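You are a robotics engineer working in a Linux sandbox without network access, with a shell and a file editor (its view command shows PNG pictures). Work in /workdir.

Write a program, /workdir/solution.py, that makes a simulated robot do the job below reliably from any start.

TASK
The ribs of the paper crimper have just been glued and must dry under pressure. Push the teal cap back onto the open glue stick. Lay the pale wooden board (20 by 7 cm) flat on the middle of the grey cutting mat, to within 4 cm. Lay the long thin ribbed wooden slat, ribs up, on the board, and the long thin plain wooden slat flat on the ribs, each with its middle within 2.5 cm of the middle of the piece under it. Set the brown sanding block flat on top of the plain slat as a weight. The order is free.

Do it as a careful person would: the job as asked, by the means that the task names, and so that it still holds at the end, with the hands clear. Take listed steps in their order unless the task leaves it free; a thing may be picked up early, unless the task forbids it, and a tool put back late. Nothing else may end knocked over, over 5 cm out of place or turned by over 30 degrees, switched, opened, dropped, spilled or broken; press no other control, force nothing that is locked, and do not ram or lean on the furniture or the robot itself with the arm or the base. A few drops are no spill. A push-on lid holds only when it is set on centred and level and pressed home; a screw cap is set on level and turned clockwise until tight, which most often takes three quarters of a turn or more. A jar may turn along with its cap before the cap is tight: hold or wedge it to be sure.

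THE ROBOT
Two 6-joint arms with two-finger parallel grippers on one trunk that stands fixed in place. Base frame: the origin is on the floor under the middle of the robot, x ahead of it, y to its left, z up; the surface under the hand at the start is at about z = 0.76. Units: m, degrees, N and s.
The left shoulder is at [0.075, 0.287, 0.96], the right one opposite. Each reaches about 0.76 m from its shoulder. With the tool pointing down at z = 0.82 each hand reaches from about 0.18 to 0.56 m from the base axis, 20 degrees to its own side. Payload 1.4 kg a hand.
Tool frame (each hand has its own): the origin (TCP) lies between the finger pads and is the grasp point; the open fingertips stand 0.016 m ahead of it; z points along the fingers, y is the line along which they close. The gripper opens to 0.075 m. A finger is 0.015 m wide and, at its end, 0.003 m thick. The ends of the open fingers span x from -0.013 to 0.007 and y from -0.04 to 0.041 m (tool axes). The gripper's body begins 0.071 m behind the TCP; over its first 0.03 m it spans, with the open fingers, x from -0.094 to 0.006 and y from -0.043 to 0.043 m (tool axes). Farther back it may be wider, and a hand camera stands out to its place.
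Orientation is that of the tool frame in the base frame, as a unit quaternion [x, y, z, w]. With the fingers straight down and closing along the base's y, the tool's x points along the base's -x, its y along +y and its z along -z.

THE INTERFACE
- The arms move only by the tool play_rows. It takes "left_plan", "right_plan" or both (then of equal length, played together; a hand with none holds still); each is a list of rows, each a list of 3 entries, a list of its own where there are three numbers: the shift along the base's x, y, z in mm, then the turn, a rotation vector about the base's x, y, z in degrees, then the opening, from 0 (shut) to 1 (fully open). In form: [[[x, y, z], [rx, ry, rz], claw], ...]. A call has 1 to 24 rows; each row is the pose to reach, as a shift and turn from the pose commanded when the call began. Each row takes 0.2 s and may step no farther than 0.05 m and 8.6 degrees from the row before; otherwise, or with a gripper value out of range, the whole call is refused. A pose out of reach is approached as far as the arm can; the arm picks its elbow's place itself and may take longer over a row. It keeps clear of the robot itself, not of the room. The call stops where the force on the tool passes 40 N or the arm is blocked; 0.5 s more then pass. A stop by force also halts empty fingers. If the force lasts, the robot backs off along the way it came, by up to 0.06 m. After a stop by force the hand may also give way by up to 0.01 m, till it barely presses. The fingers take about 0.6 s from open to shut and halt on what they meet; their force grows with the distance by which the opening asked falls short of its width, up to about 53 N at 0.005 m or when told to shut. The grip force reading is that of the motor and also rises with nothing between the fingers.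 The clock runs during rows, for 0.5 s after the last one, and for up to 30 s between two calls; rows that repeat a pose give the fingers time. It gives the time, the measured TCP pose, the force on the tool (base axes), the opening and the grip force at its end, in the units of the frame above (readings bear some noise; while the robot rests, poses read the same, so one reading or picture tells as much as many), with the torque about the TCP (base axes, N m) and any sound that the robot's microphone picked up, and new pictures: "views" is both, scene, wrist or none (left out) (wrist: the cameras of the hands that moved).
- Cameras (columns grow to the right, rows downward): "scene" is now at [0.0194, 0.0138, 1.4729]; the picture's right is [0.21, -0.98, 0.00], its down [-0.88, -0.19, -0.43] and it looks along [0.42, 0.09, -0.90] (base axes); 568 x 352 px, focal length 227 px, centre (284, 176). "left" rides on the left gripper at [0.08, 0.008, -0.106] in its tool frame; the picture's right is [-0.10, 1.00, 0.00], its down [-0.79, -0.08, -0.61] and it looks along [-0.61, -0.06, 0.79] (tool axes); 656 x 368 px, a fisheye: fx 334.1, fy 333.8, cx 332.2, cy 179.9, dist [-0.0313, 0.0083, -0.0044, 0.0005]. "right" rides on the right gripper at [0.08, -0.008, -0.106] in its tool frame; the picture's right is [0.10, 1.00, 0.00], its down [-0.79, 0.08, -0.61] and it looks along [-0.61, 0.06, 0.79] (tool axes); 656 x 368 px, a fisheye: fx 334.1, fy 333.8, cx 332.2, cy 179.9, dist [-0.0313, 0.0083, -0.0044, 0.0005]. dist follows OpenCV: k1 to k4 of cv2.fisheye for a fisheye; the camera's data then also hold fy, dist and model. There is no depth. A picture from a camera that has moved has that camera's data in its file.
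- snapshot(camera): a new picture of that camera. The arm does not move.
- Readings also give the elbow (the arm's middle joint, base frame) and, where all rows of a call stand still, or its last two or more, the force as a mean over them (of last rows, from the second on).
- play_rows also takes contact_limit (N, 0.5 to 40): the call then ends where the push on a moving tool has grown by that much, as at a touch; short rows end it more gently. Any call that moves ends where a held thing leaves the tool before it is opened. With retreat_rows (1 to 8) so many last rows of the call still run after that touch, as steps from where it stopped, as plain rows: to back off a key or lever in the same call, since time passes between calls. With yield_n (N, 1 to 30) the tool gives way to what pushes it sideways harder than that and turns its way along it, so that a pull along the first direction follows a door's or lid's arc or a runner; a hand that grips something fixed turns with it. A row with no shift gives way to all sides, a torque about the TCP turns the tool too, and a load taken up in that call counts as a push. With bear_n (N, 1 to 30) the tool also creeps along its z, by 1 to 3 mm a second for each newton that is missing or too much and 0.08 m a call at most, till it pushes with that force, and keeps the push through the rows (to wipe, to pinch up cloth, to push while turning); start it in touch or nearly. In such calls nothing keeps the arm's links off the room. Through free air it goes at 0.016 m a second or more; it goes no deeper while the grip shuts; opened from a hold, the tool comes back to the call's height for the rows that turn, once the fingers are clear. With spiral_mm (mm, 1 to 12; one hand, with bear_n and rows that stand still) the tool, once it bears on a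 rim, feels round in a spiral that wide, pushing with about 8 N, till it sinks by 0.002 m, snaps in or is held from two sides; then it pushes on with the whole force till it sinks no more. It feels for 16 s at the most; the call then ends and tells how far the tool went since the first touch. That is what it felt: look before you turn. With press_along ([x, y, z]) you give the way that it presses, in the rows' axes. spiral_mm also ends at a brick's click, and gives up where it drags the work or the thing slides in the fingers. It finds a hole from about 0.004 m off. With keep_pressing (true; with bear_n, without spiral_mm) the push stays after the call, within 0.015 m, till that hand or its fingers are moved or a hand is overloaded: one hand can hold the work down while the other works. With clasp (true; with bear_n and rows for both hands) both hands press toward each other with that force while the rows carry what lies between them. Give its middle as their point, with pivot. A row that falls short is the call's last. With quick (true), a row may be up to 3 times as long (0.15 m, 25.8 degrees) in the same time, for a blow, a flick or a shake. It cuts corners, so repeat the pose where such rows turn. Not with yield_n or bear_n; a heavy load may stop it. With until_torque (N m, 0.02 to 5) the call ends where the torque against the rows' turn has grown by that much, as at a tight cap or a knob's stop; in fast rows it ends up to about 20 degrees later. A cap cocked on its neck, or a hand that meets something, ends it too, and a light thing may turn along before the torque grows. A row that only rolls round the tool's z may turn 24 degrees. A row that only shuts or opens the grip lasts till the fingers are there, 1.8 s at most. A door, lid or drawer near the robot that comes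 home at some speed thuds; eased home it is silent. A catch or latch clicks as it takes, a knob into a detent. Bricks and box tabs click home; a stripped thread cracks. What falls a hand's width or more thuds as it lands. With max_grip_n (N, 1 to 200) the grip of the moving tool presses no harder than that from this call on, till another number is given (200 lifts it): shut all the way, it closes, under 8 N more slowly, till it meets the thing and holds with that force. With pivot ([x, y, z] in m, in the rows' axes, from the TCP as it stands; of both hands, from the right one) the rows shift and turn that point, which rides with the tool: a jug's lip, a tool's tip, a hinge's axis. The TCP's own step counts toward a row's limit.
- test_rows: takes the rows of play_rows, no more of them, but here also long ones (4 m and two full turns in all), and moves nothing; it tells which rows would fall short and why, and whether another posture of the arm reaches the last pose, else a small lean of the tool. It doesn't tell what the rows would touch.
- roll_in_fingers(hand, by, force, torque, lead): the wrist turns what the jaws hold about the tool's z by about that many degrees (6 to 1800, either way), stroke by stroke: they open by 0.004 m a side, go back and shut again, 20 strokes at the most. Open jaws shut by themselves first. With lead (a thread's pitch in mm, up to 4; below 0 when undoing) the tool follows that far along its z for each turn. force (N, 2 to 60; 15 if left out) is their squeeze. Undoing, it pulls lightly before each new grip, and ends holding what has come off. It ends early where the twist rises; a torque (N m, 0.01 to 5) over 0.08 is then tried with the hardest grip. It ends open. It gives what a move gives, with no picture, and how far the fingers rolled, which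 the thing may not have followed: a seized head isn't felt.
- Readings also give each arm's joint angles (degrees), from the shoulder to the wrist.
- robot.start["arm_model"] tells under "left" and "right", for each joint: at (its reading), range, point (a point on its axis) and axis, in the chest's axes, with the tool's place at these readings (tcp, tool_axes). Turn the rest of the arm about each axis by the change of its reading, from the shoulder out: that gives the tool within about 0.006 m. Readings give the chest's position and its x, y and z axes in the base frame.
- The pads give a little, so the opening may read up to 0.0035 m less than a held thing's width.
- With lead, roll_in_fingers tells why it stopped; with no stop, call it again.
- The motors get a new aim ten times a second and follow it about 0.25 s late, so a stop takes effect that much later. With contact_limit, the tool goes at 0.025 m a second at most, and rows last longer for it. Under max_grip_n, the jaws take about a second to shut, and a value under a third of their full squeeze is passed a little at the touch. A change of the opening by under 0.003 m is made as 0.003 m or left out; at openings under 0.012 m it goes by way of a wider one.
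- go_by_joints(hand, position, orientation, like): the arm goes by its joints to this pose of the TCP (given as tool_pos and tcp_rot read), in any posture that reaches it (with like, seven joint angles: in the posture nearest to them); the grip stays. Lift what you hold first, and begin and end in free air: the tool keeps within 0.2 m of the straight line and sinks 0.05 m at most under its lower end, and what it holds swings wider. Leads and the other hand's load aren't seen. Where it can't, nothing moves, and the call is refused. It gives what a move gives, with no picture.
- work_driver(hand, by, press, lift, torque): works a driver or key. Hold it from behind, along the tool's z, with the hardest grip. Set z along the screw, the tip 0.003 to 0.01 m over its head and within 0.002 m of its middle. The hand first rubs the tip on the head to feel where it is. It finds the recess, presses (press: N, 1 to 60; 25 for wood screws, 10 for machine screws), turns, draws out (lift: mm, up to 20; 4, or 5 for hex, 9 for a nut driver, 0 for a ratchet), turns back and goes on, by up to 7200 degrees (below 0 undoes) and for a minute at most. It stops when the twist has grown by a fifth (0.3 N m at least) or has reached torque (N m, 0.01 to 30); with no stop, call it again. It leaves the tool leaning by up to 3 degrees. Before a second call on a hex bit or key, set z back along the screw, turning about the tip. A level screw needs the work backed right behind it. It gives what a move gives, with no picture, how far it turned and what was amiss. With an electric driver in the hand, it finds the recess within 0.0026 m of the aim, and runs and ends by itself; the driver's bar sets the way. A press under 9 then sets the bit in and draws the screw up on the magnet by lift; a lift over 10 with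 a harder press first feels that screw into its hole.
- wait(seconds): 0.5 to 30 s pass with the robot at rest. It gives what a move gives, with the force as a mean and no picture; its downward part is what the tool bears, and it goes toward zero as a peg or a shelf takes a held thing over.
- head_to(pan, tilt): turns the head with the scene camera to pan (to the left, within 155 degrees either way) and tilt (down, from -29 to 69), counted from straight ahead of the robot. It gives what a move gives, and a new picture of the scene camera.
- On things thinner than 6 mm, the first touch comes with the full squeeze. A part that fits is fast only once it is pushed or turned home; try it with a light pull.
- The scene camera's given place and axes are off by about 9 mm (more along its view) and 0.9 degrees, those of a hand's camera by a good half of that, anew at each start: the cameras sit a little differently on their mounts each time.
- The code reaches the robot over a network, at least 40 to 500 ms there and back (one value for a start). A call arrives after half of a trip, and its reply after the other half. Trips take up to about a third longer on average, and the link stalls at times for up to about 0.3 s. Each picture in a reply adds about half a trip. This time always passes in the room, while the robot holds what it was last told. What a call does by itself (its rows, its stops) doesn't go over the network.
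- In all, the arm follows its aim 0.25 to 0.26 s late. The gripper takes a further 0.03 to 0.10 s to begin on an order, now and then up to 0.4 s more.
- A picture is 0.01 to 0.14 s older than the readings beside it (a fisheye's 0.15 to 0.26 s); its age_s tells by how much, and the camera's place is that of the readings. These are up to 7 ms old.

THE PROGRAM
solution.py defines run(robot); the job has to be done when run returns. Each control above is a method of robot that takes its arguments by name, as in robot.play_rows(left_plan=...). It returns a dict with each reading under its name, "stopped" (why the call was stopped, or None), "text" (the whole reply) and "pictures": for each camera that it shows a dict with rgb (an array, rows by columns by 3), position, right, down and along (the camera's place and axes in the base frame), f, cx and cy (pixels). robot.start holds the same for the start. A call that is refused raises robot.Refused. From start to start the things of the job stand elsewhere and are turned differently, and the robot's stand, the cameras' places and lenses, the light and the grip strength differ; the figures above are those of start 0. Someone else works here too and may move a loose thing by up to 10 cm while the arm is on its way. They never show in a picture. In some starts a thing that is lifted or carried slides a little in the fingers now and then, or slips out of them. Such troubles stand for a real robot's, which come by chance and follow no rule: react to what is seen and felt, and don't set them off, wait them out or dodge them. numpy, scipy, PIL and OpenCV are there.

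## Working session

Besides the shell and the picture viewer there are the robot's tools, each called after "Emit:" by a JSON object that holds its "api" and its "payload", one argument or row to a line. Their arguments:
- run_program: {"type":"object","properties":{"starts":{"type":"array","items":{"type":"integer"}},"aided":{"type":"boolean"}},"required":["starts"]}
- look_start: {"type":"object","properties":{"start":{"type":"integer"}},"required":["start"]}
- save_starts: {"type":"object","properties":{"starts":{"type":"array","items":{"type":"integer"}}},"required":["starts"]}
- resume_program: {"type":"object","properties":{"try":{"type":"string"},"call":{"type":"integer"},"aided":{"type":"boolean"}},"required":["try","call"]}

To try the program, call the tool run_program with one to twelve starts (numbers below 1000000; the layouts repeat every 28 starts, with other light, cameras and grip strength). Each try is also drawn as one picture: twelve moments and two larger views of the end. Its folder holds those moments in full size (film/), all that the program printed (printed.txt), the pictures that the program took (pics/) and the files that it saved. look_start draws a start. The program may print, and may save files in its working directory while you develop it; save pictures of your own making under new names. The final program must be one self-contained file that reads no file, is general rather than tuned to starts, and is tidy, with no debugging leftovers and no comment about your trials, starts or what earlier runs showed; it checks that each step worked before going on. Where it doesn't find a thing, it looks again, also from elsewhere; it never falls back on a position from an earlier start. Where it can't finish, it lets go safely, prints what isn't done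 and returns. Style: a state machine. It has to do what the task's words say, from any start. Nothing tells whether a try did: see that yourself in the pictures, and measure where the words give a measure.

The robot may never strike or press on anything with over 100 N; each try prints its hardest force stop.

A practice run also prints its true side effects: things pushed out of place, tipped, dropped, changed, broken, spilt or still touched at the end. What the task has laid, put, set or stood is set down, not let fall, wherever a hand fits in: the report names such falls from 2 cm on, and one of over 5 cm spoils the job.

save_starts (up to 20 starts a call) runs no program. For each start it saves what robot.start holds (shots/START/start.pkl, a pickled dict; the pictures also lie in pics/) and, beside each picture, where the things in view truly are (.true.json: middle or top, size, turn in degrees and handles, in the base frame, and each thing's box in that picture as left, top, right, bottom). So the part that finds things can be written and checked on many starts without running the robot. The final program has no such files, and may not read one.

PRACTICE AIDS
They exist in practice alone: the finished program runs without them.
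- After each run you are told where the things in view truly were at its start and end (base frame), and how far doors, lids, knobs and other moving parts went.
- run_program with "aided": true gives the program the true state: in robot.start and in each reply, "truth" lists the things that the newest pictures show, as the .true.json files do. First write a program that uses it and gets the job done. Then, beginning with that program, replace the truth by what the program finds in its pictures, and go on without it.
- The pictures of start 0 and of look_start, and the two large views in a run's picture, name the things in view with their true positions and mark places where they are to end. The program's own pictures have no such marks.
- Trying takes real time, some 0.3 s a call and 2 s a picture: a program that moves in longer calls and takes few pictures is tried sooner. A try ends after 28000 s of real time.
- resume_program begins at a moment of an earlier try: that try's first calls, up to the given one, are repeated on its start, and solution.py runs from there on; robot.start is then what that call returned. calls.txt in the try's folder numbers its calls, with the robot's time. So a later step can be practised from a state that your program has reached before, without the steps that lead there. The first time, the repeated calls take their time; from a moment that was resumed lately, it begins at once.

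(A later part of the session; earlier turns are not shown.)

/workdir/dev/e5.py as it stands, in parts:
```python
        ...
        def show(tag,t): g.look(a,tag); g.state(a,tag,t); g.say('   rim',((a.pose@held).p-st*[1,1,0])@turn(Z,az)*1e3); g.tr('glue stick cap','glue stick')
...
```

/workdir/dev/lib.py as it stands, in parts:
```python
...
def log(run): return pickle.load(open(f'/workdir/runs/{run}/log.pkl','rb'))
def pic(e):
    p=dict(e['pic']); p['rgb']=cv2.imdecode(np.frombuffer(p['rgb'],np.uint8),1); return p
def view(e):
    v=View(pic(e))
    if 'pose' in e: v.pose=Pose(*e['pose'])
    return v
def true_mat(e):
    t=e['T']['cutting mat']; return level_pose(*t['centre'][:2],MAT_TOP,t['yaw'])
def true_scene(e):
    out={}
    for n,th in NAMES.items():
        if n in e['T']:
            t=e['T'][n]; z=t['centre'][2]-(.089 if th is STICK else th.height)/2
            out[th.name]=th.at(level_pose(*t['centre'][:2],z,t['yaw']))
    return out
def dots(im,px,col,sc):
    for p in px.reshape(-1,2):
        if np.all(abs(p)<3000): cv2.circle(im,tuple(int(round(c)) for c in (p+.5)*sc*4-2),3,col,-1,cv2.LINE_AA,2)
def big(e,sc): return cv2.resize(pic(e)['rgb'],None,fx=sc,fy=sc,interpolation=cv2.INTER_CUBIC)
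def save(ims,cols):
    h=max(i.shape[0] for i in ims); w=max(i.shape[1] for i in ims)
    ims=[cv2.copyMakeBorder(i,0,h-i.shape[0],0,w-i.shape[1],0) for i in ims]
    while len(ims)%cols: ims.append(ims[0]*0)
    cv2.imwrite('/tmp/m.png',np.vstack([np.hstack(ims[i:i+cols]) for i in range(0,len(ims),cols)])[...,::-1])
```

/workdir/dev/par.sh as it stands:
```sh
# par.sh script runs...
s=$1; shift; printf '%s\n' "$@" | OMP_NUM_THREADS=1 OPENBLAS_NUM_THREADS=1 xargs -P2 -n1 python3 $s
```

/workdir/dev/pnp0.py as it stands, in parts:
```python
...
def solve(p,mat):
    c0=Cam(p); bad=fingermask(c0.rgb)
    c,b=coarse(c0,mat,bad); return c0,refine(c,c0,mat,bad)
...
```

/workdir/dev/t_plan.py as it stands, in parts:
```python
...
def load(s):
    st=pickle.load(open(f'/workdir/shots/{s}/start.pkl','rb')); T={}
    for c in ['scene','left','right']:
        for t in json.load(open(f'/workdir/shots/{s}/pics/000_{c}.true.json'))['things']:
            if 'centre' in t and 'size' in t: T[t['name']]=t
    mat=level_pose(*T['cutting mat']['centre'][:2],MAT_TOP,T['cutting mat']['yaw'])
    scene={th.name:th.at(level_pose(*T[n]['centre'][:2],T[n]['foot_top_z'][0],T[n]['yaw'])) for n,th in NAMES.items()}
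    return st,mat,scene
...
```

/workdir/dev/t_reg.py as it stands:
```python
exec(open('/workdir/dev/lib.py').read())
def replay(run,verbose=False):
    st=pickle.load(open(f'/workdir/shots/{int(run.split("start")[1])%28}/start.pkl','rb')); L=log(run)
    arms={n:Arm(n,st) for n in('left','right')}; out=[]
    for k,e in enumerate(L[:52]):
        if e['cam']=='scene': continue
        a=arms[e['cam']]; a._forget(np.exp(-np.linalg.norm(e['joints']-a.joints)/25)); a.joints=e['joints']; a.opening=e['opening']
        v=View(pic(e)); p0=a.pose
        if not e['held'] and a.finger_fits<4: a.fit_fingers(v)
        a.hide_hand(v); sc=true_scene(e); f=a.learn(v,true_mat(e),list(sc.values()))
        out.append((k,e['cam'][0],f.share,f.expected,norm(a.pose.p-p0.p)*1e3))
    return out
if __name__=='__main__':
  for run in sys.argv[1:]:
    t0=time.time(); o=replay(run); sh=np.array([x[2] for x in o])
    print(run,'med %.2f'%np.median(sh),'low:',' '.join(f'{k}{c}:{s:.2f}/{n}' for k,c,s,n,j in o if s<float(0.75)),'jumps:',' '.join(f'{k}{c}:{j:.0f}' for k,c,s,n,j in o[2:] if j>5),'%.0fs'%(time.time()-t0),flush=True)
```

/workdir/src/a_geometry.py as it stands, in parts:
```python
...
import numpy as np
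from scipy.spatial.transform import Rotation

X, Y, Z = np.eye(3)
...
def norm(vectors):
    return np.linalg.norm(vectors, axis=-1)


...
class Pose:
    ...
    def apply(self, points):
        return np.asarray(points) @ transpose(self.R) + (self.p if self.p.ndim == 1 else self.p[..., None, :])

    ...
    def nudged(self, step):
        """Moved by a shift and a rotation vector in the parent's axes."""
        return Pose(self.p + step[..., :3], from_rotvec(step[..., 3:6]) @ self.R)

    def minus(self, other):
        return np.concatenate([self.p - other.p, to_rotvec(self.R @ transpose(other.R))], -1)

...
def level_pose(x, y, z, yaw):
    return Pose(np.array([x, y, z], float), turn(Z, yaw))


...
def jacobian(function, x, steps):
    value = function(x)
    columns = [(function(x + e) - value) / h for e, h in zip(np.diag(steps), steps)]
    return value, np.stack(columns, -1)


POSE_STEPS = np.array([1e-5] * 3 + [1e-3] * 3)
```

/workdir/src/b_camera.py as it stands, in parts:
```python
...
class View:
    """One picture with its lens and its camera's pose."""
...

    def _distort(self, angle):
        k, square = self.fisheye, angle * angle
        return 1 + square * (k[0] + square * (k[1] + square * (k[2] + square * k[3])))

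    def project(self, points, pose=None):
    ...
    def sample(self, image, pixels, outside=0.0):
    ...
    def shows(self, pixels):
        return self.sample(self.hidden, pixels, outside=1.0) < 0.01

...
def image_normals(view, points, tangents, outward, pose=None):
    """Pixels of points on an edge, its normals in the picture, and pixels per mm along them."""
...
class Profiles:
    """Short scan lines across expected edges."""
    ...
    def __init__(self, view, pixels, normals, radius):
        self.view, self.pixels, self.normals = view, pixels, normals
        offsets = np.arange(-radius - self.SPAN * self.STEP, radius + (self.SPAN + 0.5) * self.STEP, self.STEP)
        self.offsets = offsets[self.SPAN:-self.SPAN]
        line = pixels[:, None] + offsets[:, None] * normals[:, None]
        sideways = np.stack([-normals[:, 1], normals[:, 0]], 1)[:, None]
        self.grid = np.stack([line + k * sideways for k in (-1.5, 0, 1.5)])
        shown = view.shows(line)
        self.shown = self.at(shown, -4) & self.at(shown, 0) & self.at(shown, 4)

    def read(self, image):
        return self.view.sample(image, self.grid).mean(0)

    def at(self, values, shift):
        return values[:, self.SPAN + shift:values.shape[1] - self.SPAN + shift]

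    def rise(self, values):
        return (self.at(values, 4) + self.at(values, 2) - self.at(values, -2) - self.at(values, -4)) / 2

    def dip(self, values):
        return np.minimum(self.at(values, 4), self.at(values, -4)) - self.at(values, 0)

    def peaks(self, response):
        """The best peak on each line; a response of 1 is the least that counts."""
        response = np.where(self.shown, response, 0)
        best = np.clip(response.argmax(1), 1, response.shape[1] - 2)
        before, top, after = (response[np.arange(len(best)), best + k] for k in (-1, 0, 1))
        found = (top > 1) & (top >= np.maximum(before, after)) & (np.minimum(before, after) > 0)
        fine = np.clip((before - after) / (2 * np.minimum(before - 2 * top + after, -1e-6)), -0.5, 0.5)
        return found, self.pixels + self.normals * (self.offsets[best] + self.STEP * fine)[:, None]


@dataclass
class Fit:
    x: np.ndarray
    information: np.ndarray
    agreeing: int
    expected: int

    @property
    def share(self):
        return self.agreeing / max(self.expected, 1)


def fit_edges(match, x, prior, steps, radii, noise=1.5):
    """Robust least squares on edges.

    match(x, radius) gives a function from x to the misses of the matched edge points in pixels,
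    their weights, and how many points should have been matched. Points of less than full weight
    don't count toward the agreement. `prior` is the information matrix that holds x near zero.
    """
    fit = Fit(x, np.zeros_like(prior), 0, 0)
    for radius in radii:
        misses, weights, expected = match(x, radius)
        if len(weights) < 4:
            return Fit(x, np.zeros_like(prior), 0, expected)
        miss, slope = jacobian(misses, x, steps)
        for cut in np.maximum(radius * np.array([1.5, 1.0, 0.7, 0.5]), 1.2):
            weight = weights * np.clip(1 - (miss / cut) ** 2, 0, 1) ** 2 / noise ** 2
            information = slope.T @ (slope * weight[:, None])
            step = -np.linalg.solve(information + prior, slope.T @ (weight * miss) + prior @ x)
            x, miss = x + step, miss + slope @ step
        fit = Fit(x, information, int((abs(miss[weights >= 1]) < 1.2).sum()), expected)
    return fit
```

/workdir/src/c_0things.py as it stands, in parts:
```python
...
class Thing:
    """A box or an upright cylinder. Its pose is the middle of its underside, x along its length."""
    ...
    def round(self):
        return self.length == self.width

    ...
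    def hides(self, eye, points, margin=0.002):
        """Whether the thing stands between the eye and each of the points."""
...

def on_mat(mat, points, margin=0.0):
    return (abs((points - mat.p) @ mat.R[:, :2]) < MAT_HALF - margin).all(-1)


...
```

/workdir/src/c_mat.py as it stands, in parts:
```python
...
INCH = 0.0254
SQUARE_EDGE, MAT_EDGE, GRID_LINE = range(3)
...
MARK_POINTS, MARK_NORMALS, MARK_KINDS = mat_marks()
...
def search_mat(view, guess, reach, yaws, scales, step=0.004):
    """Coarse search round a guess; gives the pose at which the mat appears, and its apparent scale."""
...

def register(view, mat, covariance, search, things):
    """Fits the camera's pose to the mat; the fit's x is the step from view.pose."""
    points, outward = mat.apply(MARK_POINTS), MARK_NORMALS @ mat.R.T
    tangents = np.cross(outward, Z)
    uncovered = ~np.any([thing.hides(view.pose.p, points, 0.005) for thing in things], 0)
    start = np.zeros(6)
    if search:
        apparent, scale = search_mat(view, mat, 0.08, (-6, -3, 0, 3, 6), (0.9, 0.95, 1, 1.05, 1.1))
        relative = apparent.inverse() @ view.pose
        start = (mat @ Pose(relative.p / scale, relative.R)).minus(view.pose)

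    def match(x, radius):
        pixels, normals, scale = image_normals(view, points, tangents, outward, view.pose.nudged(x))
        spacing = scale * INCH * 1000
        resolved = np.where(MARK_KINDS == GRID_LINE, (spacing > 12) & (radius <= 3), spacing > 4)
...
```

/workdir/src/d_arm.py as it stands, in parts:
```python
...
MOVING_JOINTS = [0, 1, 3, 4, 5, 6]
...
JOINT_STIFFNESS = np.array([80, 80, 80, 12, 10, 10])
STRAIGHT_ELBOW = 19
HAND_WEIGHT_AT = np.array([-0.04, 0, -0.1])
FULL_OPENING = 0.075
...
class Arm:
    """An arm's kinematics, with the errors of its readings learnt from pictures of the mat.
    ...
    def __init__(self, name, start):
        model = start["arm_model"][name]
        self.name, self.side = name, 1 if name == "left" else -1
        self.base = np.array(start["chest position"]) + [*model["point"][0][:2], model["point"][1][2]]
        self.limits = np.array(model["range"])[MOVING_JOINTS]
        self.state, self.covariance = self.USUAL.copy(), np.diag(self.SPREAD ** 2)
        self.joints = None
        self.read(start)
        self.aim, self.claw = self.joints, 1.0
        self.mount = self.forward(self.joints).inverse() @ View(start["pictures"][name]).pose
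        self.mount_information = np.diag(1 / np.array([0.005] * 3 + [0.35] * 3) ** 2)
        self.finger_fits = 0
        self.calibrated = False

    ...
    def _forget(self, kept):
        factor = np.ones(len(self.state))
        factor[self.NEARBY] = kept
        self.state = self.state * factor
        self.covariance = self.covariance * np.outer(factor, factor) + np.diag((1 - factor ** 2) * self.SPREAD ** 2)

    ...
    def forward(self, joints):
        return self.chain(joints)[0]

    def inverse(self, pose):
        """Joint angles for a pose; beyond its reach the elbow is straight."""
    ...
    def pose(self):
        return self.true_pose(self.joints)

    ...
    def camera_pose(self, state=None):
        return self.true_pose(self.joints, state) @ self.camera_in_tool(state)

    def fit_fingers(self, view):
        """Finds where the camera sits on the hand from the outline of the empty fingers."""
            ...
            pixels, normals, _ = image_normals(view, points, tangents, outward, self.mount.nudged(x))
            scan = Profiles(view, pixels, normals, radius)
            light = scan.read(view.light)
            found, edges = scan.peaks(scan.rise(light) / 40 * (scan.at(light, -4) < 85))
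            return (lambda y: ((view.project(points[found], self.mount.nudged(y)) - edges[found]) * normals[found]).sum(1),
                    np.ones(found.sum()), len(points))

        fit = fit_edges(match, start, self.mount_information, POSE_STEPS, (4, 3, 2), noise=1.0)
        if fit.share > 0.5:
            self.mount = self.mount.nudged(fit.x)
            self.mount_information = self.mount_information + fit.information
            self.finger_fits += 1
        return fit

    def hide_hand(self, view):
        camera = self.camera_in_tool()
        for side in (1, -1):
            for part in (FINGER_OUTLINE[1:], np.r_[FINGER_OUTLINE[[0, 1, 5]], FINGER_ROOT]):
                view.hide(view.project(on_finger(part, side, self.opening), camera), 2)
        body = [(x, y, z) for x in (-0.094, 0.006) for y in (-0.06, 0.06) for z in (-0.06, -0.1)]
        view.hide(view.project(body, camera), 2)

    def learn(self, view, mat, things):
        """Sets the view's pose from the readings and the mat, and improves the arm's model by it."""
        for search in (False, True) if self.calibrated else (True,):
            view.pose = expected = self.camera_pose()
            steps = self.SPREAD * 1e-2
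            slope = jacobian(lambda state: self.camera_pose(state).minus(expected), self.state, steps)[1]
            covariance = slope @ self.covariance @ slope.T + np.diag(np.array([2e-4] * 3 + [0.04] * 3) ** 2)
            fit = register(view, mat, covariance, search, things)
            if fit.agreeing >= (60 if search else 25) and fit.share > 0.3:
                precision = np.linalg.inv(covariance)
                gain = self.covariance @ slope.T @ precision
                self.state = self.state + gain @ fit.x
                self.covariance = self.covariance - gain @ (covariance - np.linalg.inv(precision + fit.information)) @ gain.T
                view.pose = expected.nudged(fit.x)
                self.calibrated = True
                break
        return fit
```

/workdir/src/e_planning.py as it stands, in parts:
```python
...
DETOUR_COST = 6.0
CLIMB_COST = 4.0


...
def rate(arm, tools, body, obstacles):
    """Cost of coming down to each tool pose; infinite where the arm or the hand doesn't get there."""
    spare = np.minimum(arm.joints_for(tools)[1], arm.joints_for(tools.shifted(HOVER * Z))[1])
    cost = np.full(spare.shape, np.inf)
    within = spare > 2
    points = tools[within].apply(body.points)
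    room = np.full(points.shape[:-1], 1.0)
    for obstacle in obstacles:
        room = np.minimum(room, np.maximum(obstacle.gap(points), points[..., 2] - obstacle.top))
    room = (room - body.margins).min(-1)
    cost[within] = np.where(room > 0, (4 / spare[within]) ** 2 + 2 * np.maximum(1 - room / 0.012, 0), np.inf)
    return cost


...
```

```bash
cd /workdir && cp -r src old/src_ctx3 && python3 - <<'E'
s=open('src/a_geometry.py').read()
s=s.replace("from scipy.spatial.transform import Rotation\n","from scipy.ndimage import maximum_filter1d, uniform_filter1d\nfrom scipy.spatial.transform import Rotation\n")
open('src/a_geometry.py','w').write(s)

s=open('src/b_camera.py').read()
s=s.replace('''    def _distort(self, angle):''','''    def balance(self, white):
        """Reckons the pixels' hues against the colour in which the mat's ground appears."""
        red, green, blue = cv2.split(self.rgb * (white.mean() / white).astype(np.float32) + 8)
        self.blue = np.log(blue / green)
        self.red = np.maximum(np.log(red / green) + 0.27 * self.blue, -0.4)
        self.contrasts = cv2.merge([self.light, 2.0 * (red - green), 1.5 * (blue - green)])

    def likeness(self, hue):
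        red, red_spread, blue, blue_spread = hue
        return np.clip(2 - np.hypot((self.red - red) / red_spread, (self.blue - blue) / blue_spread), 0, 1)

    def _distort(self, angle):''')
a=s.index('@dataclass\nclass Fit')
s=s[:a]+'''@dataclass
class Marks:
    """Points on the edges that a picture should show."""

    pixels: callable      # from the state that is fitted
    normals: np.ndarray
    respond: callable     # from Profiles; 1 is the least response that counts
    weights: np.ndarray   # marks of less than half weight need not be found


@dataclass
class Fit:
    x: np.ndarray
    information: np.ndarray
    agreeing: int = 0
    expected: int = 0

    @property
    def share(self):
        return self.agreeing / max(self.expected, 1)


def best_step(scan, response, slope, prior, radius):
    """The step of the state that puts most marks on edges, by a random search that narrows."""
    gain = np.where(scan.shown, np.clip(response - 0.5, 0, 1.5), 0.4)
    random, steps, width = np.random.default_rng(0), np.zeros((1, len(prior))), radius / 2
    while width > 0.7:
        size = 1 + 2 * round(width * 0.4 / scan.STEP)
        soft = uniform_filter1d(maximum_filter1d(gain, size, axis=1), size, axis=1)
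        spread = np.linalg.cholesky(np.linalg.inv(prior / 2 + slope.T @ slope / len(slope) / width ** 2))
        tried = steps[:, None] + random.normal(size=(len(steps), 2000 // len(steps), len(prior))) @ spread.T
        steps = np.r_[steps, tried.reshape(-1, len(prior))]
        columns = np.rint((steps @ slope.T - scan.offsets[0]) / scan.STEP).astype(int)
        scores = np.where((columns >= 0) & (columns < soft.shape[1]), soft[np.arange(len(slope)), columns % soft.shape[1]], 0.2)
        scores = scores.sum(1) - len(slope) * 0.004 * ((steps @ prior) * steps).sum(1)
        steps, width = steps[np.argsort(-scores)[:16]], width / 1.7
    return steps[0]


def fit_edges(view, marks_at, covariance, steps, start=None, noise=1.5):
    """Finds the state, likely within `covariance` of zero, at which the marks lie on the picture's edges."""
    prior = np.linalg.inv(covariance)
    x = np.zeros(len(prior)) if start is None else start
    for radius in (None, 4, 3, 2):
        marks = marks_at(x, radius)
        if len(marks.weights) < 6:
            return Fit(x, np.zeros_like(prior))
        pixels, slope = jacobian(marks.pixels, x, steps)
        slope = (slope * marks.normals[..., None]).sum(1)
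        if radius is None:
            reach = np.clip(3.5 * np.sqrt(((slope @ covariance) * slope).sum(1)).mean(), 5, 40).round()
            scan = Profiles(view, pixels, marks.normals, 1.3 * reach // 1)
            x = x + best_step(scan, marks.respond(scan), slope, prior, reach)
            continue
        scan = Profiles(view, pixels, marks.normals, radius)
        found, offsets = scan.peaks(marks.respond(scan))
        miss = -offsets
        for cut in np.maximum(radius * np.array([1.0, 0.7, 0.5]), 1.3):
            weight = found * marks.weights * np.clip(1 - (miss / cut) ** 2, 0, 1) ** 2 / noise ** 2
            information = slope.T @ (slope * weight[:, None])
            step = -np.linalg.solve(information + prior, slope.T @ (weight * miss) + prior @ x)
            x, miss = x + step, miss + slope @ step
    counted = (marks.weights >= 0.5) & scan.shown[:, len(scan.offsets) // 2]
    return Fit(x, information, int((counted & found & (abs(miss) < 1.5)).sum()), int(counted.sum()))


'''
s=s.replace('''        """The best peak on each line; a response of 1 is the least that counts."""''','''        """Whether each line has a peak, and how far along it that lies."""''')
s=s.replace("return found, self.pixels + self.normals * (self.offsets[best] + self.STEP * fine)[:, None]","return found, self.offsets[best] + self.STEP * fine")
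s=s.replace("self.view, self.pixels, self.normals = view, pixels, normals","self.view = view")
open('src/b_camera.py','w').write(s)

s=open('src/c_mat.py').read()
a=s.index('def register')
s=s[:a]+'''def register(view, mat, covariance, things, search):
    """Fits the camera's pose to the mat; the fit's x is the step from view.pose."""
    points, outward = mat.apply(MARK_POINTS), MARK_NORMALS @ mat.R.T
    tangents = np.cross(outward, Z)
    uncovered = ~covered(view.pose.p, points, things, 0.005)
    start = None
    if search:
        apparent, scale = search_mat(view, mat, 0.08, (-6, -3, 0, 3, 6), (0.9, 0.95, 1, 1.05, 1.1))
        relative = apparent.inverse() @ view.pose
        start = (mat @ Pose(relative.p / scale, relative.R)).minus(view.pose)

    def marks_at(x, radius):
        pixels, normals, scale = image_normals(view, points, tangents, outward, view.pose.nudged(x))
        spacing = scale * INCH * 1000
        resolved = np.where(MARK_KINDS == GRID_LINE, (spacing > 12) & (radius in (2, 3)), spacing > 4)
        usable = view.shows(pixels) & uncovered & resolved
        kinds = MARK_KINDS[usable, None]

        def respond(scan):
            light, yellow = scan.read(view.light), scan.read(view.yellow)
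            level = np.percentile(light, 90, axis=1, keepdims=True) + 10
            grey = [scan.at(yellow, k) < 0.33 for k in (-4, 0, 4)]
            return np.select([kinds == SQUARE_EDGE, kinds == MAT_EDGE],
                             [scan.rise(light) / level / 0.15 * (grey[0] & grey[2]), scan.rise(yellow) / 0.1 * grey[0]],
                             scan.dip(light) / level / 0.015 * grey[1])

        return Marks(lambda y: view.project(points[usable], view.pose.nudged(y)), normals[usable], respond,
                     np.array([1.0, 0.5, 0.45])[kinds[:, 0]])

    return fit_edges(view, marks_at, covariance, POSE_STEPS, start)


def mat_white(view, mat, things):
    """The colour in which the mat's ground appears; None if too little of it shows."""
    points = mat.apply(MARK_POINTS[MARK_KINDS == GRID_LINE] + [0.008, 0.008, 0])
    pixels = view.project(points)
    colours = view.sample(view.rgb, pixels)[view.shows(pixels) & ~covered(view.pose.p, points, things, 0.01)]
    colours = colours[colours.max(1) < 250]
    return np.median(colours, 0) if len(colours) > 25 else None


'''
open('src/c_mat.py','w').write(s)

s=open('src/c_0things.py').read()
s=s.replace('''def on_mat(''','''def covered(eye, points, things, margin):
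    """Which of the points some thing hides from the eye."""
    return np.any([np.zeros(points.shape[:-1], bool)] + [thing.hides(eye, points, margin) for thing in things], 0)


def on_mat(''')
open('src/c_0things.py','w').write(s)

s=open('src/d_arm.py').read()
a=s.index('        start = np.zeros(6)\n        if not self.finger_fits'); b=s.index('        if fit.share > 0.5:')
s=s[:a]+'''
        def respond(scan):
            light = scan.read(view.light)
            return scan.rise(light) / 40 * (scan.at(light, -4) < 85)

        def marks_at(x, radius):
            normals = image_normals(view, points, tangents, outward, self.mount.nudged(x))[1]
            return Marks(lambda y: view.project(points, self.mount.nudged(y)), normals, respond, np.ones(len(points)))

        fit = fit_edges(view, marks_at, np.linalg.inv(self.mount_information), POSE_STEPS, noise=1.0)
'''+s[b:]
a=s.index('    def learn')
s=s[:a]+'''    def learn(self, view, mat, things):
        """Sets the view's pose from the readings and the mat, and improves the arm's model by it."""
        view.pose = expected = self.camera_pose()
        slope = jacobian(lambda state: self.camera_pose(state).minus(expected), self.state, self.SPREAD * 1e-2)[1]
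        for doubt in (0.0, 0.1) if self.calibrated else (0.0,):
            believed = self.covariance + doubt * np.diag(self.SPREAD ** 2)
            covariance = slope @ believed @ slope.T + np.diag(np.array([2e-4] * 3 + [0.04] * 3) ** 2)
            fit = register(view, mat, 2 * covariance, things, search=not self.calibrated)
            if fit.agreeing >= (25 if self.calibrated and not doubt else 80) and fit.share > 0.75:
                precision = np.linalg.inv(covariance)
                gain = believed @ slope.T @ precision
                self.state = self.state + gain @ fit.x
                self.covariance = believed - gain @ (covariance - np.linalg.inv(precision + fit.information / 2)) @ gain.T
                view.pose = expected.nudged(fit.x)
                self.calibrated = True
                break
        return fit


'''
s=s.replace('''        self.limits = np.array(model["range"])[MOVING_JOINTS]
''','''        self.limits = np.array(model["range"])[MOVING_JOINTS]
        self.limits[2, 1] = FOLDED_ELBOW
''').replace("STRAIGHT_ELBOW = 19\n","STRAIGHT_ELBOW, FOLDED_ELBOW = 19, 146\n")
open('src/d_arm.py','w').write(s)

s=open('src/e_planning.py').read()
s=s.replace('''CLIMB_COST = 4.0
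''','''CLIMB_COST = 2.5
PLATFORM = Thing("the robot's own platform", 0.33, 0.9, 0.85, 0, 0, 0, level_pose(0, 0, 0, 0))
''')
s=s.replace('''    for obstacle in obstacles:
        room =''','''    for obstacle in [*obstacles, PLATFORM]:
        room =''').replace('''    for obstacle in obstacles:
        over =''','''    for obstacle in [*obstacles, PLATFORM]:
        over =''')
open('src/e_planning.py','w').write(s)
E
sed -i 's/if not e\[.held.\] and a.finger_fits<4: a.fit_fingers(v)/if not e["held"] and a.finger_fits<4: ff=a.fit_fingers(v); FF.append(ff.share)/; s/^def replay/FF=[]\ndef replay/; s/print(run,/print(run,"fing %.2f"%min(FF),/; s/float(0.75)/0.85/' dev/t_reg.py
sh dev/par.sh dev/t_reg.py $(cd runs; ls -d 012* 013*) | cut -c1-330
```

```text
012_start0 fing 0.73 med 0.99 low: 17r:0.18/162 18r:0.17/217 jumps: 4r:5 14r:6 16r:31 19r:29 5s
012_start14 fing 0.61 med 0.99 low:  jumps: 30l:11 31l:13 6s
012_start21 fing 0.70 med 1.00 low:  jumps:  5s
012_start25 fing 0.53 med 0.99 low:  jumps:  5s
012_start3 fing 0.60 med 1.00 low:  jumps: 40l:11 41l:39 42l:35 6s
012_start8 fing 0.67 med 0.99 low:  jumps:  6s
013_start10 fing 0.41 med 0.99 low:  jumps: 4r:7 5r:5 6r:6 4s
013_start11 fing 0.74 med 0.99 low:  jumps:  5s
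013_start12 fing 0.67 med 0.99 low:  jumps: 3l:7 5s
013_start13 fing 0.69 med 0.99 low:  jumps:  6s
013_start15 fing 0.73 med 0.99 low:  jumps: 21r:12 22r:11 23r:6 26r:6 5s
013_start16 fing 0.66 med 0.99 low:  jumps: 4r:29 6r:13 8r:22 9r:10 35r:5 36r:7 37r:11 38r:14 6s
013_start19 fing 0.69 med 0.99 low:  jumps:  5s
013_start20 fing 0.63 med 1.00 low:  jumps: 20r:5 40l:10 4s
013_start21 fing 0.70 med 1.00 low:  jumps:  5s
013_start4 fing 0.77 med 0.97 low:  jumps: 3l:11 8l:6 6s
013_start5 fing 0.58 med 0.97 low:  jumps:  5s
013_start6 fing 0.51 med 0.99 low:  jumps:  5s
```

```bash
cd /workdir && cat > dev/t_reg2.py <<'E'
exec(open('/workdir/dev/lib.py').read())
run=sys.argv[1]; show=list(map(int,sys.argv[2].split(','))); rng=range(int(sys.argv[3]),int(sys.argv[4])); cam=log(run)[show[0]]['cam']
st=pickle.load(open(f'/workdir/shots/{int(run.split("start")[1])%28}/start.pkl','rb')); L=log(run)
a=Arm(cam,st); ims=[]
for k,e in enumerate(L[:rng.stop]):
    if e['cam']!=cam: continue
    a._forget(np.exp(-np.linalg.norm(e['joints']-a.joints)/25)); a.joints=e['joints']; a.opening=e['opening']
    v=View(pic(e)); p0=a.pose; c0=a.camera_pose()
    if not e['held'] and a.finger_fits<4: a.fit_fingers(v)
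    a.hide_hand(v); sc=true_scene(e); f=a.learn(v,true_mat(e),list(sc.values()))
    if k in rng: print(k,e['tag'][:5],f.agreeing,f.expected,'jump',(a.pose.minus(p0)*[1e3,1e3,1e3,1,1,1]).round(1),'off',(a.pose.minus(a.forward(a.joints))*[1e3,1e3,1e3,1,1,1]).round(1),e['joints'].round())
    if k in show:
        im=big(e,1); dots(im,v.project(true_mat(e).apply(MARK_POINTS[MARK_KINDS<2])),(255,0,0),1); dots(im,v.project(true_mat(e).apply(MARK_POINTS[MARK_KINDS<2]),c0),(0,0,255),1); ims.append(im)
pickle.dump(ims,open(f'/tmp/{run}.pkl','wb'))
E
python3 dev/t_reg2.py 012_start0 16 13 21; python3 dev/t_reg2.py 012_start3 40,41 37 44;  python3 dev/t_reg2.py 013_start16 1,4,8 0 12; python3 - <<'E'
exec(open('/workdir/dev/lib.py').read())
save(sum([pickle.load(open(f'/tmp/{r}.pkl','rb')) for r in ('012_start0','012_start3','013_start16')],[]),3)
E
```

```text
13 appro 272 272 jump [ 0.5  0.3  0.5  0.2 -0.  -0.1] off [-5.4  6.8 -1.6  2.2 -4.  -3.2] [22. 40. 67. 78. 90. -8.]
14 appro 222 228 jump [-3.7 -5.   1.5  0.3  0.1  0.1] off [-4.6  3.9  4.6  3.3 -3.2 -2.7] [24. 33. 99. 32. 90. -6.]
15 carry 150 158 jump [-0.5 -0.5  0.2 -0.1  0.   0. ] off [-4.9  3.9  4.2  3.3 -3.2 -2.8] [24. 38. 99. 28. 90. -6.]
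16 carry 91 94 jump [13.7  9.7 26.4  3.3 -4.6 -0.1] off [ 5.5 18.  26.6  7.5 -7.5 -2.8] [ 38.  65.  27.  80. 105.  43.]
17 set_d 29 162 jump [0. 0. 0. 0. 0. 0.] off [10.1 21.4 26.9  7.5 -7.5 -2.8] [ 37.  63.  52.  56. 106.  42.]
18 relea 37 217 jump [0. 0. 0. 0. 0. 0.] off [ 8.9 20.6 27.   7.5 -7.5 -2.8] [ 38.  61.  49.  62. 105.  43.]
19 relea 253 254 jump [-12.8 -12.  -23.6  -4.    4.1  -0.2] off [-7.6  9.2 -1.1  3.4 -3.1 -3.3] [41. 50. 49. 80. 99. 48.]
20 appro 213 213 jump [0.1 3.4 1.9 0.4 0.1 0.5] off [-6.4  3.   3.5  2.4 -2.9 -2.7] [ 16.  49.  53.  65.  81. -31.]
37 carry 166 166 jump [-0.9  1.4  1.  -0.1  0.1 -0. ] off [-3.4 -0.7  4.7 -0.3 -3.3  0.4] [ 12.  64.  47.  54.  92. -35.]
38 set_d 161 161 jump [ 0.4  0.1  0.4 -0.  -0.   0.1] off [-3.1 -0.8  5.2 -0.4 -3.3  0.4] [ 12.  64.  49.  52.  92. -35.]
39 relea 197 197 jump [-0.3  0.  -0.1  0.   0.   0. ] off [-3.3 -1.   4.8 -0.3 -3.3  0.4] [ 12.  62.  46.  56.  93. -35.]
40 relea 340 347 jump [ 3.6 -2.2 10.2 -0.4 -2.6 -0.2] off [ 2.5 -2.7 12.  -0.3 -6.   0.1] [  7.  66.  22.  87.  86. -20.]
41 appro 344 345 jump [-25.4   2.3 -29.4   0.4   7.4   0.1] off [-22.4   1.  -16.6   0.5   1.3   0.1] [  4.  54.  45.  75.  80. -40.]
42 appro 236 238 jump [23.7 -1.4 25.7 -0.3 -4.8  0.1] off [-3.3 -0.2  6.9  0.2 -3.2  0.3] [  5.  55.  61.  43.  71. -36.]
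43 carry 180 181 jump [-0.3 -0.6 -1.5 -0.   0.1 -0. ] off [-3.3 -0.7  5.2  0.2 -3.1  0.2] [  5.  57.  64.  39.  71. -36.]
1 start 350 355 jump [ 1.7 -6.1  4.2 -0.6  2.5 -1.1] off [ 0.2 -6.9  0.7 -1.   3.2 -1.1] [29. 12. 95. 72. 90. 29.]
4 surve 345 356 jump [-20.7  -6.4 -19.1  -1.9   4.   -0.1] off [-22.  -13.7 -27.2  -2.3   7.7  -1.1] [18. 58. 28. 78. 91. -0.]
5 appro 258 285 jump [-2.6 -2.9 -1.5 -0.3 -0.6  0.2] off [ 2.4 -6.3  2.9 -4.1  4.4 -0.9] [ 36.  17. 101.  57.  90.  35.]
6 appro 357 359 jump [ -5.9 -11.4  -2.9   0.1  -1.   -0.3] off [  0.2 -13.   -6.1  -3.8   3.5  -1.3] [ 40.  13. 126.  21. 103.  38.]
7 carry 236 247 jump [-1.1 -0.8 -0.1 -0.1 -0.   0.1] off [ -0.2 -12.4  -6.6  -3.9   3.4  -1.2] [ 41.  16. 130.  15. 103.  38.]
8 carry 245 254 jump [ 9.   4.4 19.8  1.3 -3.2  0.2] off [ -0.9 -11.   -8.   -3.5   2.7  -1.1] [35. 38. 67. 48. 91.  3.]
9 press 276 281 jump [-4.4 -3.4 -8.  -0.1  0.1  0.1] off [ -0.3 -11.1 -11.9  -3.3   2.9  -1.2] [ 35.  22. 103.  16.  92.   3.]
10 press 278 284 jump [-0.3 -0.1  0.7  0.   0.   0. ] off [ -0.4 -10.9 -11.6  -3.2   2.9  -1.2] [ 35.  23. 104.  14.  92.   3.]
11 relea 293 308 jump [ 0.4  0.3  1.3  0.   0.2 -0.2] off [ -1.5 -11.6  -8.   -3.4   2.8  -1.1] [34. 38. 73. 46. 90.  3.]
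```

View /tmp/m.png

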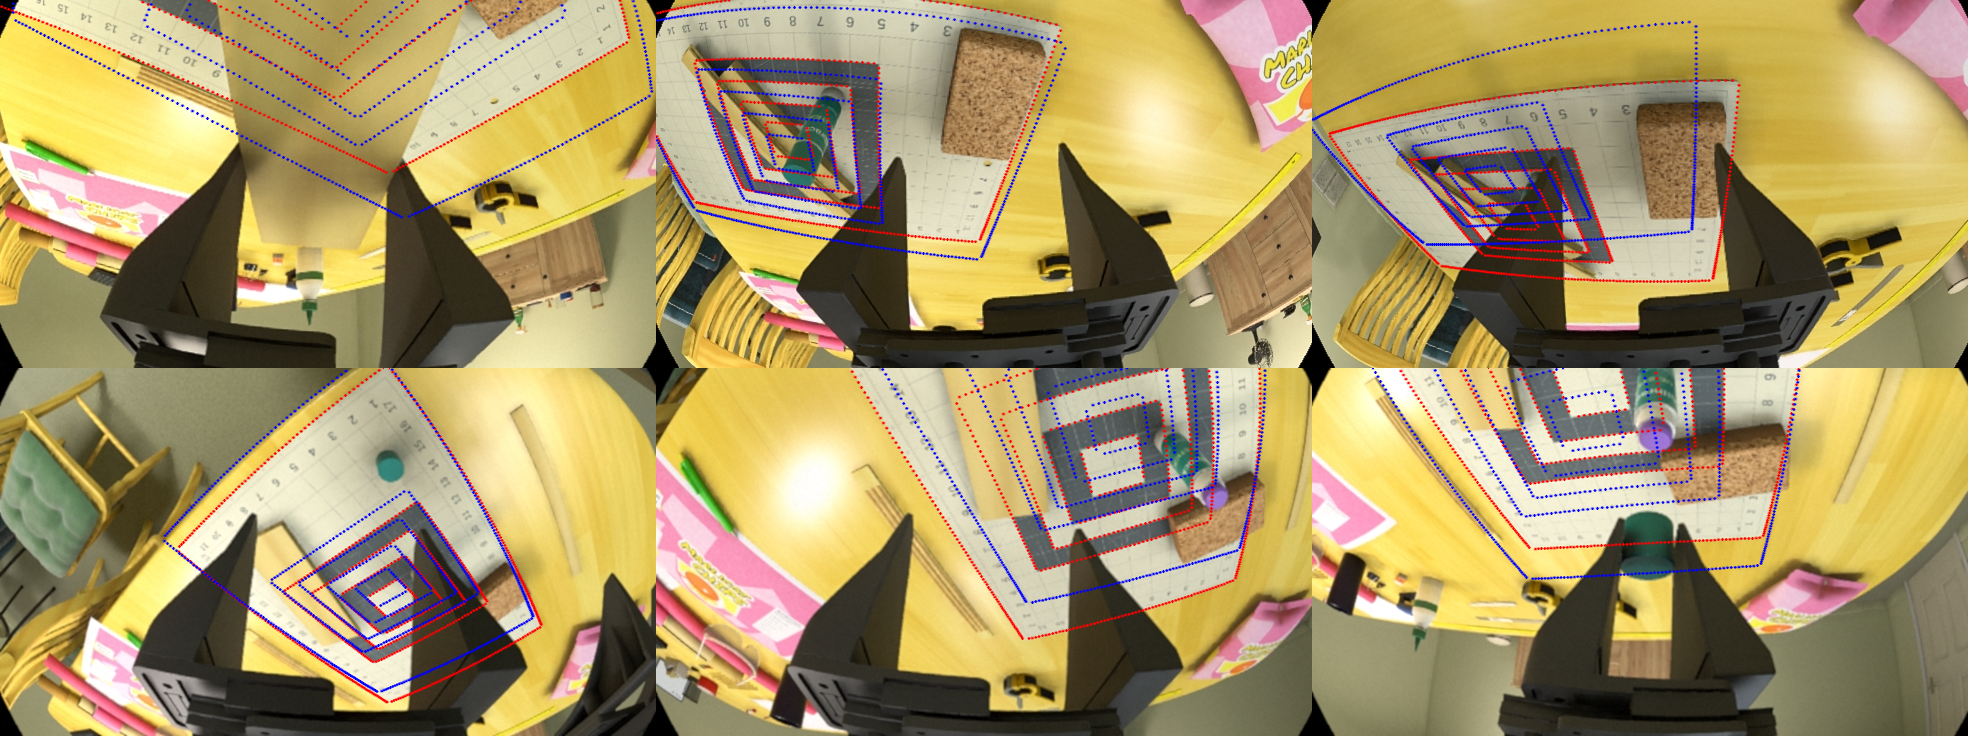

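```bash
cd /workdir && python3 - <<'E'
exec(open('/workdir/dev/lib.py').read())
for run in ('012_start0','012_start3','013_start16','012_start14','013_start15'):
    st=pickle.load(open(f'/workdir/shots/{int(run.split("start")[1])%28}/start.pkl','rb')); A={n:Arm(n,st) for n in('left','right')}; o=[]
    for k,e in enumerate(log(run)):
        if e['cam']=='scene': continue
        a=A[e['cam']]; d=View(pic(e)).pose.minus(a.forward(e['joints'])@a.mount)
        if norm(d[:3])>.0008: o.append(f"{k}:{(d[:3]*1e3).round(1)} el{e['joints'][2]:.0f}")
    print(run,*o)
print({k:v for k,v in e['pic'].items() if k!='rgb'}.keys())
E
```

```text
012_start0 5:[-0.6 -1.4  0.2] el89 6:[-0.8 -1.6  0.1] el106 7:[-0.6 -1.6  0.1] el108 8:[-0.1 -0.8 -0.1] el64 9:[ 0.1 -0.8  0.2] el93 10:[-0.  -0.9  0.2] el95 21:[-1.8 -0.4 -1.2] el38 25:[ 0.3 -0.5  0.6] el77 27:[-1.   0.6 -0.4] el113 28:[-0.7  0.9 -0. ] el127 29:[-0.7  0.6 -0.2] el130 34:[-0.8  0.6 -0.1] el76 36:[-0.6  0.5 -0.2] el93
012_start3 6:[ 0.9 -0.2 -0.4] el97 7:[ 1.   0.1 -0.1] el100 9:[ 1.1 -0.5  0.2] el90 10:[ 1.1 -0.2  0.2] el92 13:[-0.3 -0.7 -0.4] el49 27:[-0.4 -0.8  0.1] el98 32:[ 0.6 -0.6  0. ] el53 35:[ 1.5 -1.2 -0.1] el46 36:[ 0.9 -0.6 -0.2] el49 37:[ 1.4 -0.1  0.1] el47 38:[ 1.  -0.4 -0. ] el49 39:[ 1.1 -0.4  0.2] el46 41:[1.  0.2 0.3] el45 42:[ 0.8 -0.4 -0. ] el61 43:[ 1.1 -0.4 -0.3] el64 44:[ 1.1 -0.  -0.2] el70 46:[ 0.8  0.1 -0. ] el67
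013_start16 3:[ 0.4  0.7 -0.3] el59 4:[ 0.1  0.1 -1.3] el28 8:[ 0.6 -0.1 -0.6] el67 9:[ 0.9  0.3 -0.7] el103 10:[ 1.   0.3 -0.4] el104 11:[ 0.4 -0.1 -0.9] el73 13:[ 0.6  0.7 -0.5] el49 15:[ 0.6  0.3 -0.5] el59 16:[ 0.6  0.5 -0.5] el73 21:[ 0.2  0.4 -0.9] el44 22:[ 0.9  0.2 -0.8] el73 23:[ 0.8  0.4 -0.9] el77 24:[ 0.9 -0.1 -0.7] el47 25:[ 1.   0.2 -0.4] el51 26:[ 1.1  0.1 -0.7] el43 28:[-0.  -0.4 -0.9] el43 29:[ 0.5 -0.2 -0.6] el84 30:[ 0.4 -0.9 -0.6] el84 32:[ 0.3  0.4 -0.8] el62 33:[ 0.3  0.7 -0.7] el59 34:[-0.1  0.6 -0.5] el36 35:[ 1.8 -0.   0.9] el35 36:[ 1.  -0.1 -0.3] el38 37:[ 0.9 -0.2 -0.6] el45 38:[ 0.7  0.4 -0.6] el87 39:[ 0.9  0.3 -0.4] el87 40:[ 0.9  0.4 -0.5] el84 41:[-0.1  0.8 -0.5] el44 42:[ 0.4 -0.6 -0.5] el57 43:[ 0.7 -0.4 -0.3] el57 44:[ 0.5 -0.2 -0.6] el61 45:[-0.   0.5 -0.6] el60 46:[ 0.3  0.6 -0.9] el63 47:[ 0.1  0.5 -0.7] el59 48:[ 0.2  0.6 -0.7] el44 50:[ 0.8  0.4 -0.8] el86 51:[ 0.8  0.2 -0.4] el89 52:[ 0.8  0.7 -0.7] el40 53:[ 0.5  0.5 -0.7] el42 56:[ 0.5  0.2 -0.7] el57 57:[ 0.5  0.8 -0.4] el55 58:[ 0.6  0.4 -0.9] el86 59:[ 0.9  0.8 -0.7] el89 60:[ 0.9  0.3 -0.8] el40 62:[ 0.8  0.3 -0.6] el34 63:[ 0.6  0.6 -0.6] el35 65:[ 0.1  0.8 -0.6] el59 66:[ 0.4 -0.  -0.8] el57 68:[ 0.4  0.7 -0.3] el59 71:[ 0.1  0.7 -0.5] el59 74:[ 0.4  0.9 -0.4] el59 77:[ 0.2  0.7 -0.5] el59 80:[ 0.2  0.9 -0.3] el59 81:[ 0.1 -0.  -0.8] el58 89:[ 0.2  0.6 -0.6] el59 92:[-0.   1.  -0.5] el59 96:[ 0.1 -0.1 -0.9] el59
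012_start14 5:[-0.8 -0.7  0. ] el86 6:[-1.  -0.2 -0. ] el102 7:[-1.1 -0.3  0.1] el104 25:[ 0.6 -0.2  0.6] el127 27:[-0.7  0.4  0.2] el90 28:[-0.9  0.9  0.4] el109 30:[0.2 0.4 0.7] el18 32:[-0.4  0.5  0.6] el35 34:[ 0.2 -0.8 -0.6] el25 35:[-0.  -1.5  0.1] el40 36:[-0.1 -1.4  0.8] el44 37:[-0.2 -1.5  0.1] el75 38:[ 0.2 -1.5  0.3] el77 39:[-0.2 -1.5  0.3] el74 40:[ 0.3 -1.   0.2] el56 41:[ 0.3 -0.9  0.5] el54 42:[ 0.1 -1.5  0.4] el49 43:[-0.2 -1.5 -0.1] el52 45:[0.5 1.  0.4] el42 47:[ 0.5 -0.5  1.7] el49
013_start15 13:[0.8 0.2 0.2] el54 14:[0.7 0.6 0.3] el75 15:[ 0.9 -0.2  0.3] el78 20:[ 0.7 -0.1  1.3] el40 21:[1.2 0.7 0.8] el42 22:[0.6 0.9 0.2] el43 23:[ 0.8 -0.2  0.2] el102 25:[ 0.9 -0.1  0.3] el101 28:[ 1.   0.1 -0.1] el125 29:[ 1. -0.  0.] el127 34:[-1.  -0.  -0.3] el38 40:[-0.2 -0.8  0. ] el40
dict_keys(['position', 'right', 'down', 'along', 'f', 'cx', 'cy', 'age_s'])
```

```bash
cd /workdir && grep -n snapshot runs/012_start3/calls.txt | sed -n '37,40p'; n=$(grep snapshot runs/012_start3/calls.txt | sed -n '39p' | cut -d' ' -f1); echo $n; sed -n "$((n-3)),$((n+2))p" runs/012_start3/calls.txt; head -3 runs/012_start3/calls.txt; cat > solution.py <<'E'
import numpy as np,cv2
def run(robot):
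    print(robot.start['text'][:300].replace('\n',' | ')); print(robot.start['left_joint angles'],robot.start['time_s'])
    ims=[]
    for k in range(4):
        r=robot.snapshot(camera='left'); p=r['pictures']['left']; g=np.asarray(p['rgb'],np.float32).mean(2)[:150]; ims.append(g)
        print(r['time_s'],p['age_s'],np.round(p['position'],4),np.round(cv2.phaseCorrelate(ims[0],g)[0],1),abs(g-ims[0]).mean().round(1))
        if k: print(robot.wait(seconds=.5)['left_joint angles'])
E
```

```text
136:136 290.0 s snapshot
138:138 293.7 s snapshot
140:140 298.9 s snapshot
143:143 304.3 s snapshot
140
137 293.5 s play_rows
138 293.7 s snapshot
139 298.8 s play_rows
140 298.9 s snapshot
141 301.1 s play_rows
142 304.1 s play_rows
1 6.6 s play_rows
2 11.1 s play_rows
3 12.4 s head_to
```

Emit:
{"api": "resume_program", "payload": {
  "try": "012_start3",
  "call": 139
}}

```text
start 3: the program crashed; ended at 299 s after 1 calls; force stops 0; side effects: none; picture: runs/015_start3/film.png
truly, at the start (base frame, m): glue stick middle [0.513, 0.105, 0.806], turned -107.0 degrees; scrap board middle [0.488, -0.066, 0.768], turned 58.0 degrees; cutting mat top [0.517, 0.019, 0.762], turned -45.0 degrees; three-rib crimper slat middle [0.616, -0.278, 0.762], turned 45.0 degrees; spare slat middle [0.379, 0.205, 0.762], turned 45.0 degrees; sanding block middle [0.598, 0.209, 0.777], turned 81.0 degrees; glue stick cap middle [0.332, -0.021, 0.774], turned -45.0 degrees; cutting mat middle [0.517, 0.019, 0.761], turned -45.0 degrees
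truly, at the end (base frame, m): glue stick middle [0.514, 0.104, 0.806], turned -107.0 degrees; scrap board middle [0.508, 0.014, 0.768], turned -11.0 degrees; cutting mat top [0.517, 0.019, 0.762], turned -45.0 degrees; three-rib crimper slat middle [0.507, 0.012, 0.776], turned -11.0 degrees; spare slat middle [0.51, 0.011, 0.78], turned -11.0 degrees; sanding block middle [0.591, 0.219, 0.777], turned 135.0 degrees; glue stick cap middle [0.514, 0.104, 0.844], turned -45.0 degrees; cutting mat middle [0.517, 0.019, 0.761], turned -45.0 degrees; finished prop bag middle [0.672, 0.53, 0.783]; spring clamp middle [0.877, 0.269, 0.773], turned -131.0 degrees; spring clamp arm middle [0.898, 0.246, 0.773], turned to -0.0 degrees (shut 0.0, open 36.0); spring clamp middle [0.944, 0.168, 0.773], turned -133.0 degrees
truly, parts that move: spring clamp arm turns from 0 (shut) to 36 (open) degrees: -0 at the start, -0 to -0 on the way, -0 at the end; spring clamp arm turns from 0 (shut) to 36 (open) degrees: -0 at the start, -0 to -0 on the way, -0 at the end; spring clamp arm turns from 0 (shut) to 36 (open) degrees: -0 at the start, -0 to -0 on the way, -0 at the end
time_s: 298.8 | left_tool_pos: [0.5348, 0.2663, 0.8886] | left_tcp_rot: [0.379, 0.92, -0.069, 0.074] | left_wrist_force: [-5.4, 0.8, -4.1] | left_moment: [-0.04, -0.05, 0.02] | left_opening: 0.0751 | left_grasp_force: 0.1 | left_joint angles: [3.9, 54.3, 0.0, 45.1, 75.1, 79.8, -40.4] | left_elbow: [0.2939, 0.284, 1
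[3.9, 54.3, 0.0, 45.1, 75.1, 79.8, -40.4] 298.8
Traceback (most recent call last):
  File "solution.py", line 7, in run
    print(r['time_s'],p['age_s'],np.round(p['position'],4),np.round(cv2.phaseCorrelate(ims[0],g)[0],1),abs(g-ims[0]).mean().round(1))
          ~^^^^^^^^^^
KeyError: 'time_s'
```

```bash
cd /workdir && sed -i "s/print(r\['time_s'\],p/print(list(r) if k==0 else '',p/; s/    print(robot.start\['text'\]\[:300\].*/    print(robot.start['text'][-300:])/" solution.py
```

```text
(no output)
```

Emit:
{"api": "resume_program", "payload": {
  "try": "012_start3",
  "call": 139
}}

```text
start 3: the program ran to its end; ended at 304 s after 7 calls; force stops 0; side effects: none; picture: runs/016_start3/film.png
truly, at the start (base frame, m): glue stick middle [0.513, 0.105, 0.806], turned -107.0 degrees; scrap board middle [0.488, -0.066, 0.768], turned 58.0 degrees; cutting mat top [0.517, 0.019, 0.762], turned -45.0 degrees; three-rib crimper slat middle [0.616, -0.278, 0.762], turned 45.0 degrees; spare slat middle [0.379, 0.205, 0.762], turned 45.0 degrees; sanding block middle [0.598, 0.209, 0.777], turned 81.0 degrees; glue stick cap middle [0.332, -0.021, 0.774], turned -45.0 degrees; cutting mat middle [0.517, 0.019, 0.761], turned -45.0 degrees
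truly, at the end (base frame, m): glue stick middle [0.514, 0.104, 0.806], turned -107.0 degrees; scrap board middle [0.508, 0.014, 0.768], turned -11.0 degrees; cutting mat top [0.517, 0.019, 0.762], turned -45.0 degrees; three-rib crimper slat middle [0.507, 0.012, 0.776], turned -11.0 degrees; spare slat middle [0.51, 0.011, 0.78], turned -11.0 degrees; sanding block middle [0.591, 0.219, 0.777], turned 135.0 degrees; glue stick cap middle [0.514, 0.104, 0.844], turned -45.0 degrees; cutting mat middle [0.517, 0.019, 0.761], turned -45.0 degrees; finished prop bag middle [0.672, 0.53, 0.783]; spring clamp middle [0.877, 0.269, 0.773], turned -131.0 degrees; spring clamp arm middle [0.898, 0.246, 0.773], turned to -0.0 degrees (shut 0.0, open 36.0); spring clamp middle [0.944, 0.168, 0.773], turned -133.0 degrees
truly, parts that move: spring clamp arm turns from 0 (shut) to 36 (open) degrees: -0 at the start, -0 to -0 on the way, -0 at the end
: 0.0
right_joint angles: [-12.0, -14.6, 0.0, 107.6, 78.3, 87.2, -8.6]
right_elbow: [0.0149, -0.2901, 1.216]
left joints allow a turn about the tool's z of: [70.0, -160.0]
chest position: [0.0, -0.0, 0.9601]
chest axes: [[1.0, 0.0, 0.0], [0.0, 1.0, 0.0], [0.0, 0.0, 1.0]]
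head pan, tilt: [-0.1, 57.9]
['stopped', 'text', 'taken', 'pictures'] 0.196 [0.4781 0.3432 0.976 ] [0.5 0. ] 0.0
 0.183 [0.4782 0.3432 0.9761] [ 0.6 -0. ] 15.6
[3.9, 54.3, 0.0, 44.5, 75.0, 79.8, -40.4]
 0.173 [0.4792 0.343  0.9775] [ 0.6 -0.2] 22.7
[3.9, 54.2, 0.0, 44.5, 75.0, 79.8, -40.4]
 0.182 [0.4793 0.343  0.9777] [ 0.7 -0.2] 21.0
[3.9, 54.2, 0.0, 44.5, 75.0, 79.8, -40.4]
```

```bash
cd /workdir && ls runs/016_start3/pics | head -20; python3 - <<'E'
exec(open('/workdir/dev/lib.py').read())
F=sorted(glob.glob('/workdir/runs/016_start3/pics/*left.png'))
ims=[cv2.imread(f)[...,::-1].copy() for f in F][-4:]
ims=[pic(log('012_start3')[41])['rgb']]+ims
save([cv2.resize(i,None,fx=.6,fy=.6,interpolation=cv2.INTER_AREA) for i in ims],3)
E
```

```text
171_left.json
171_left.png
172_left.json
172_left.png
174_left.json
174_left.png
176_left.json
176_left.png
```

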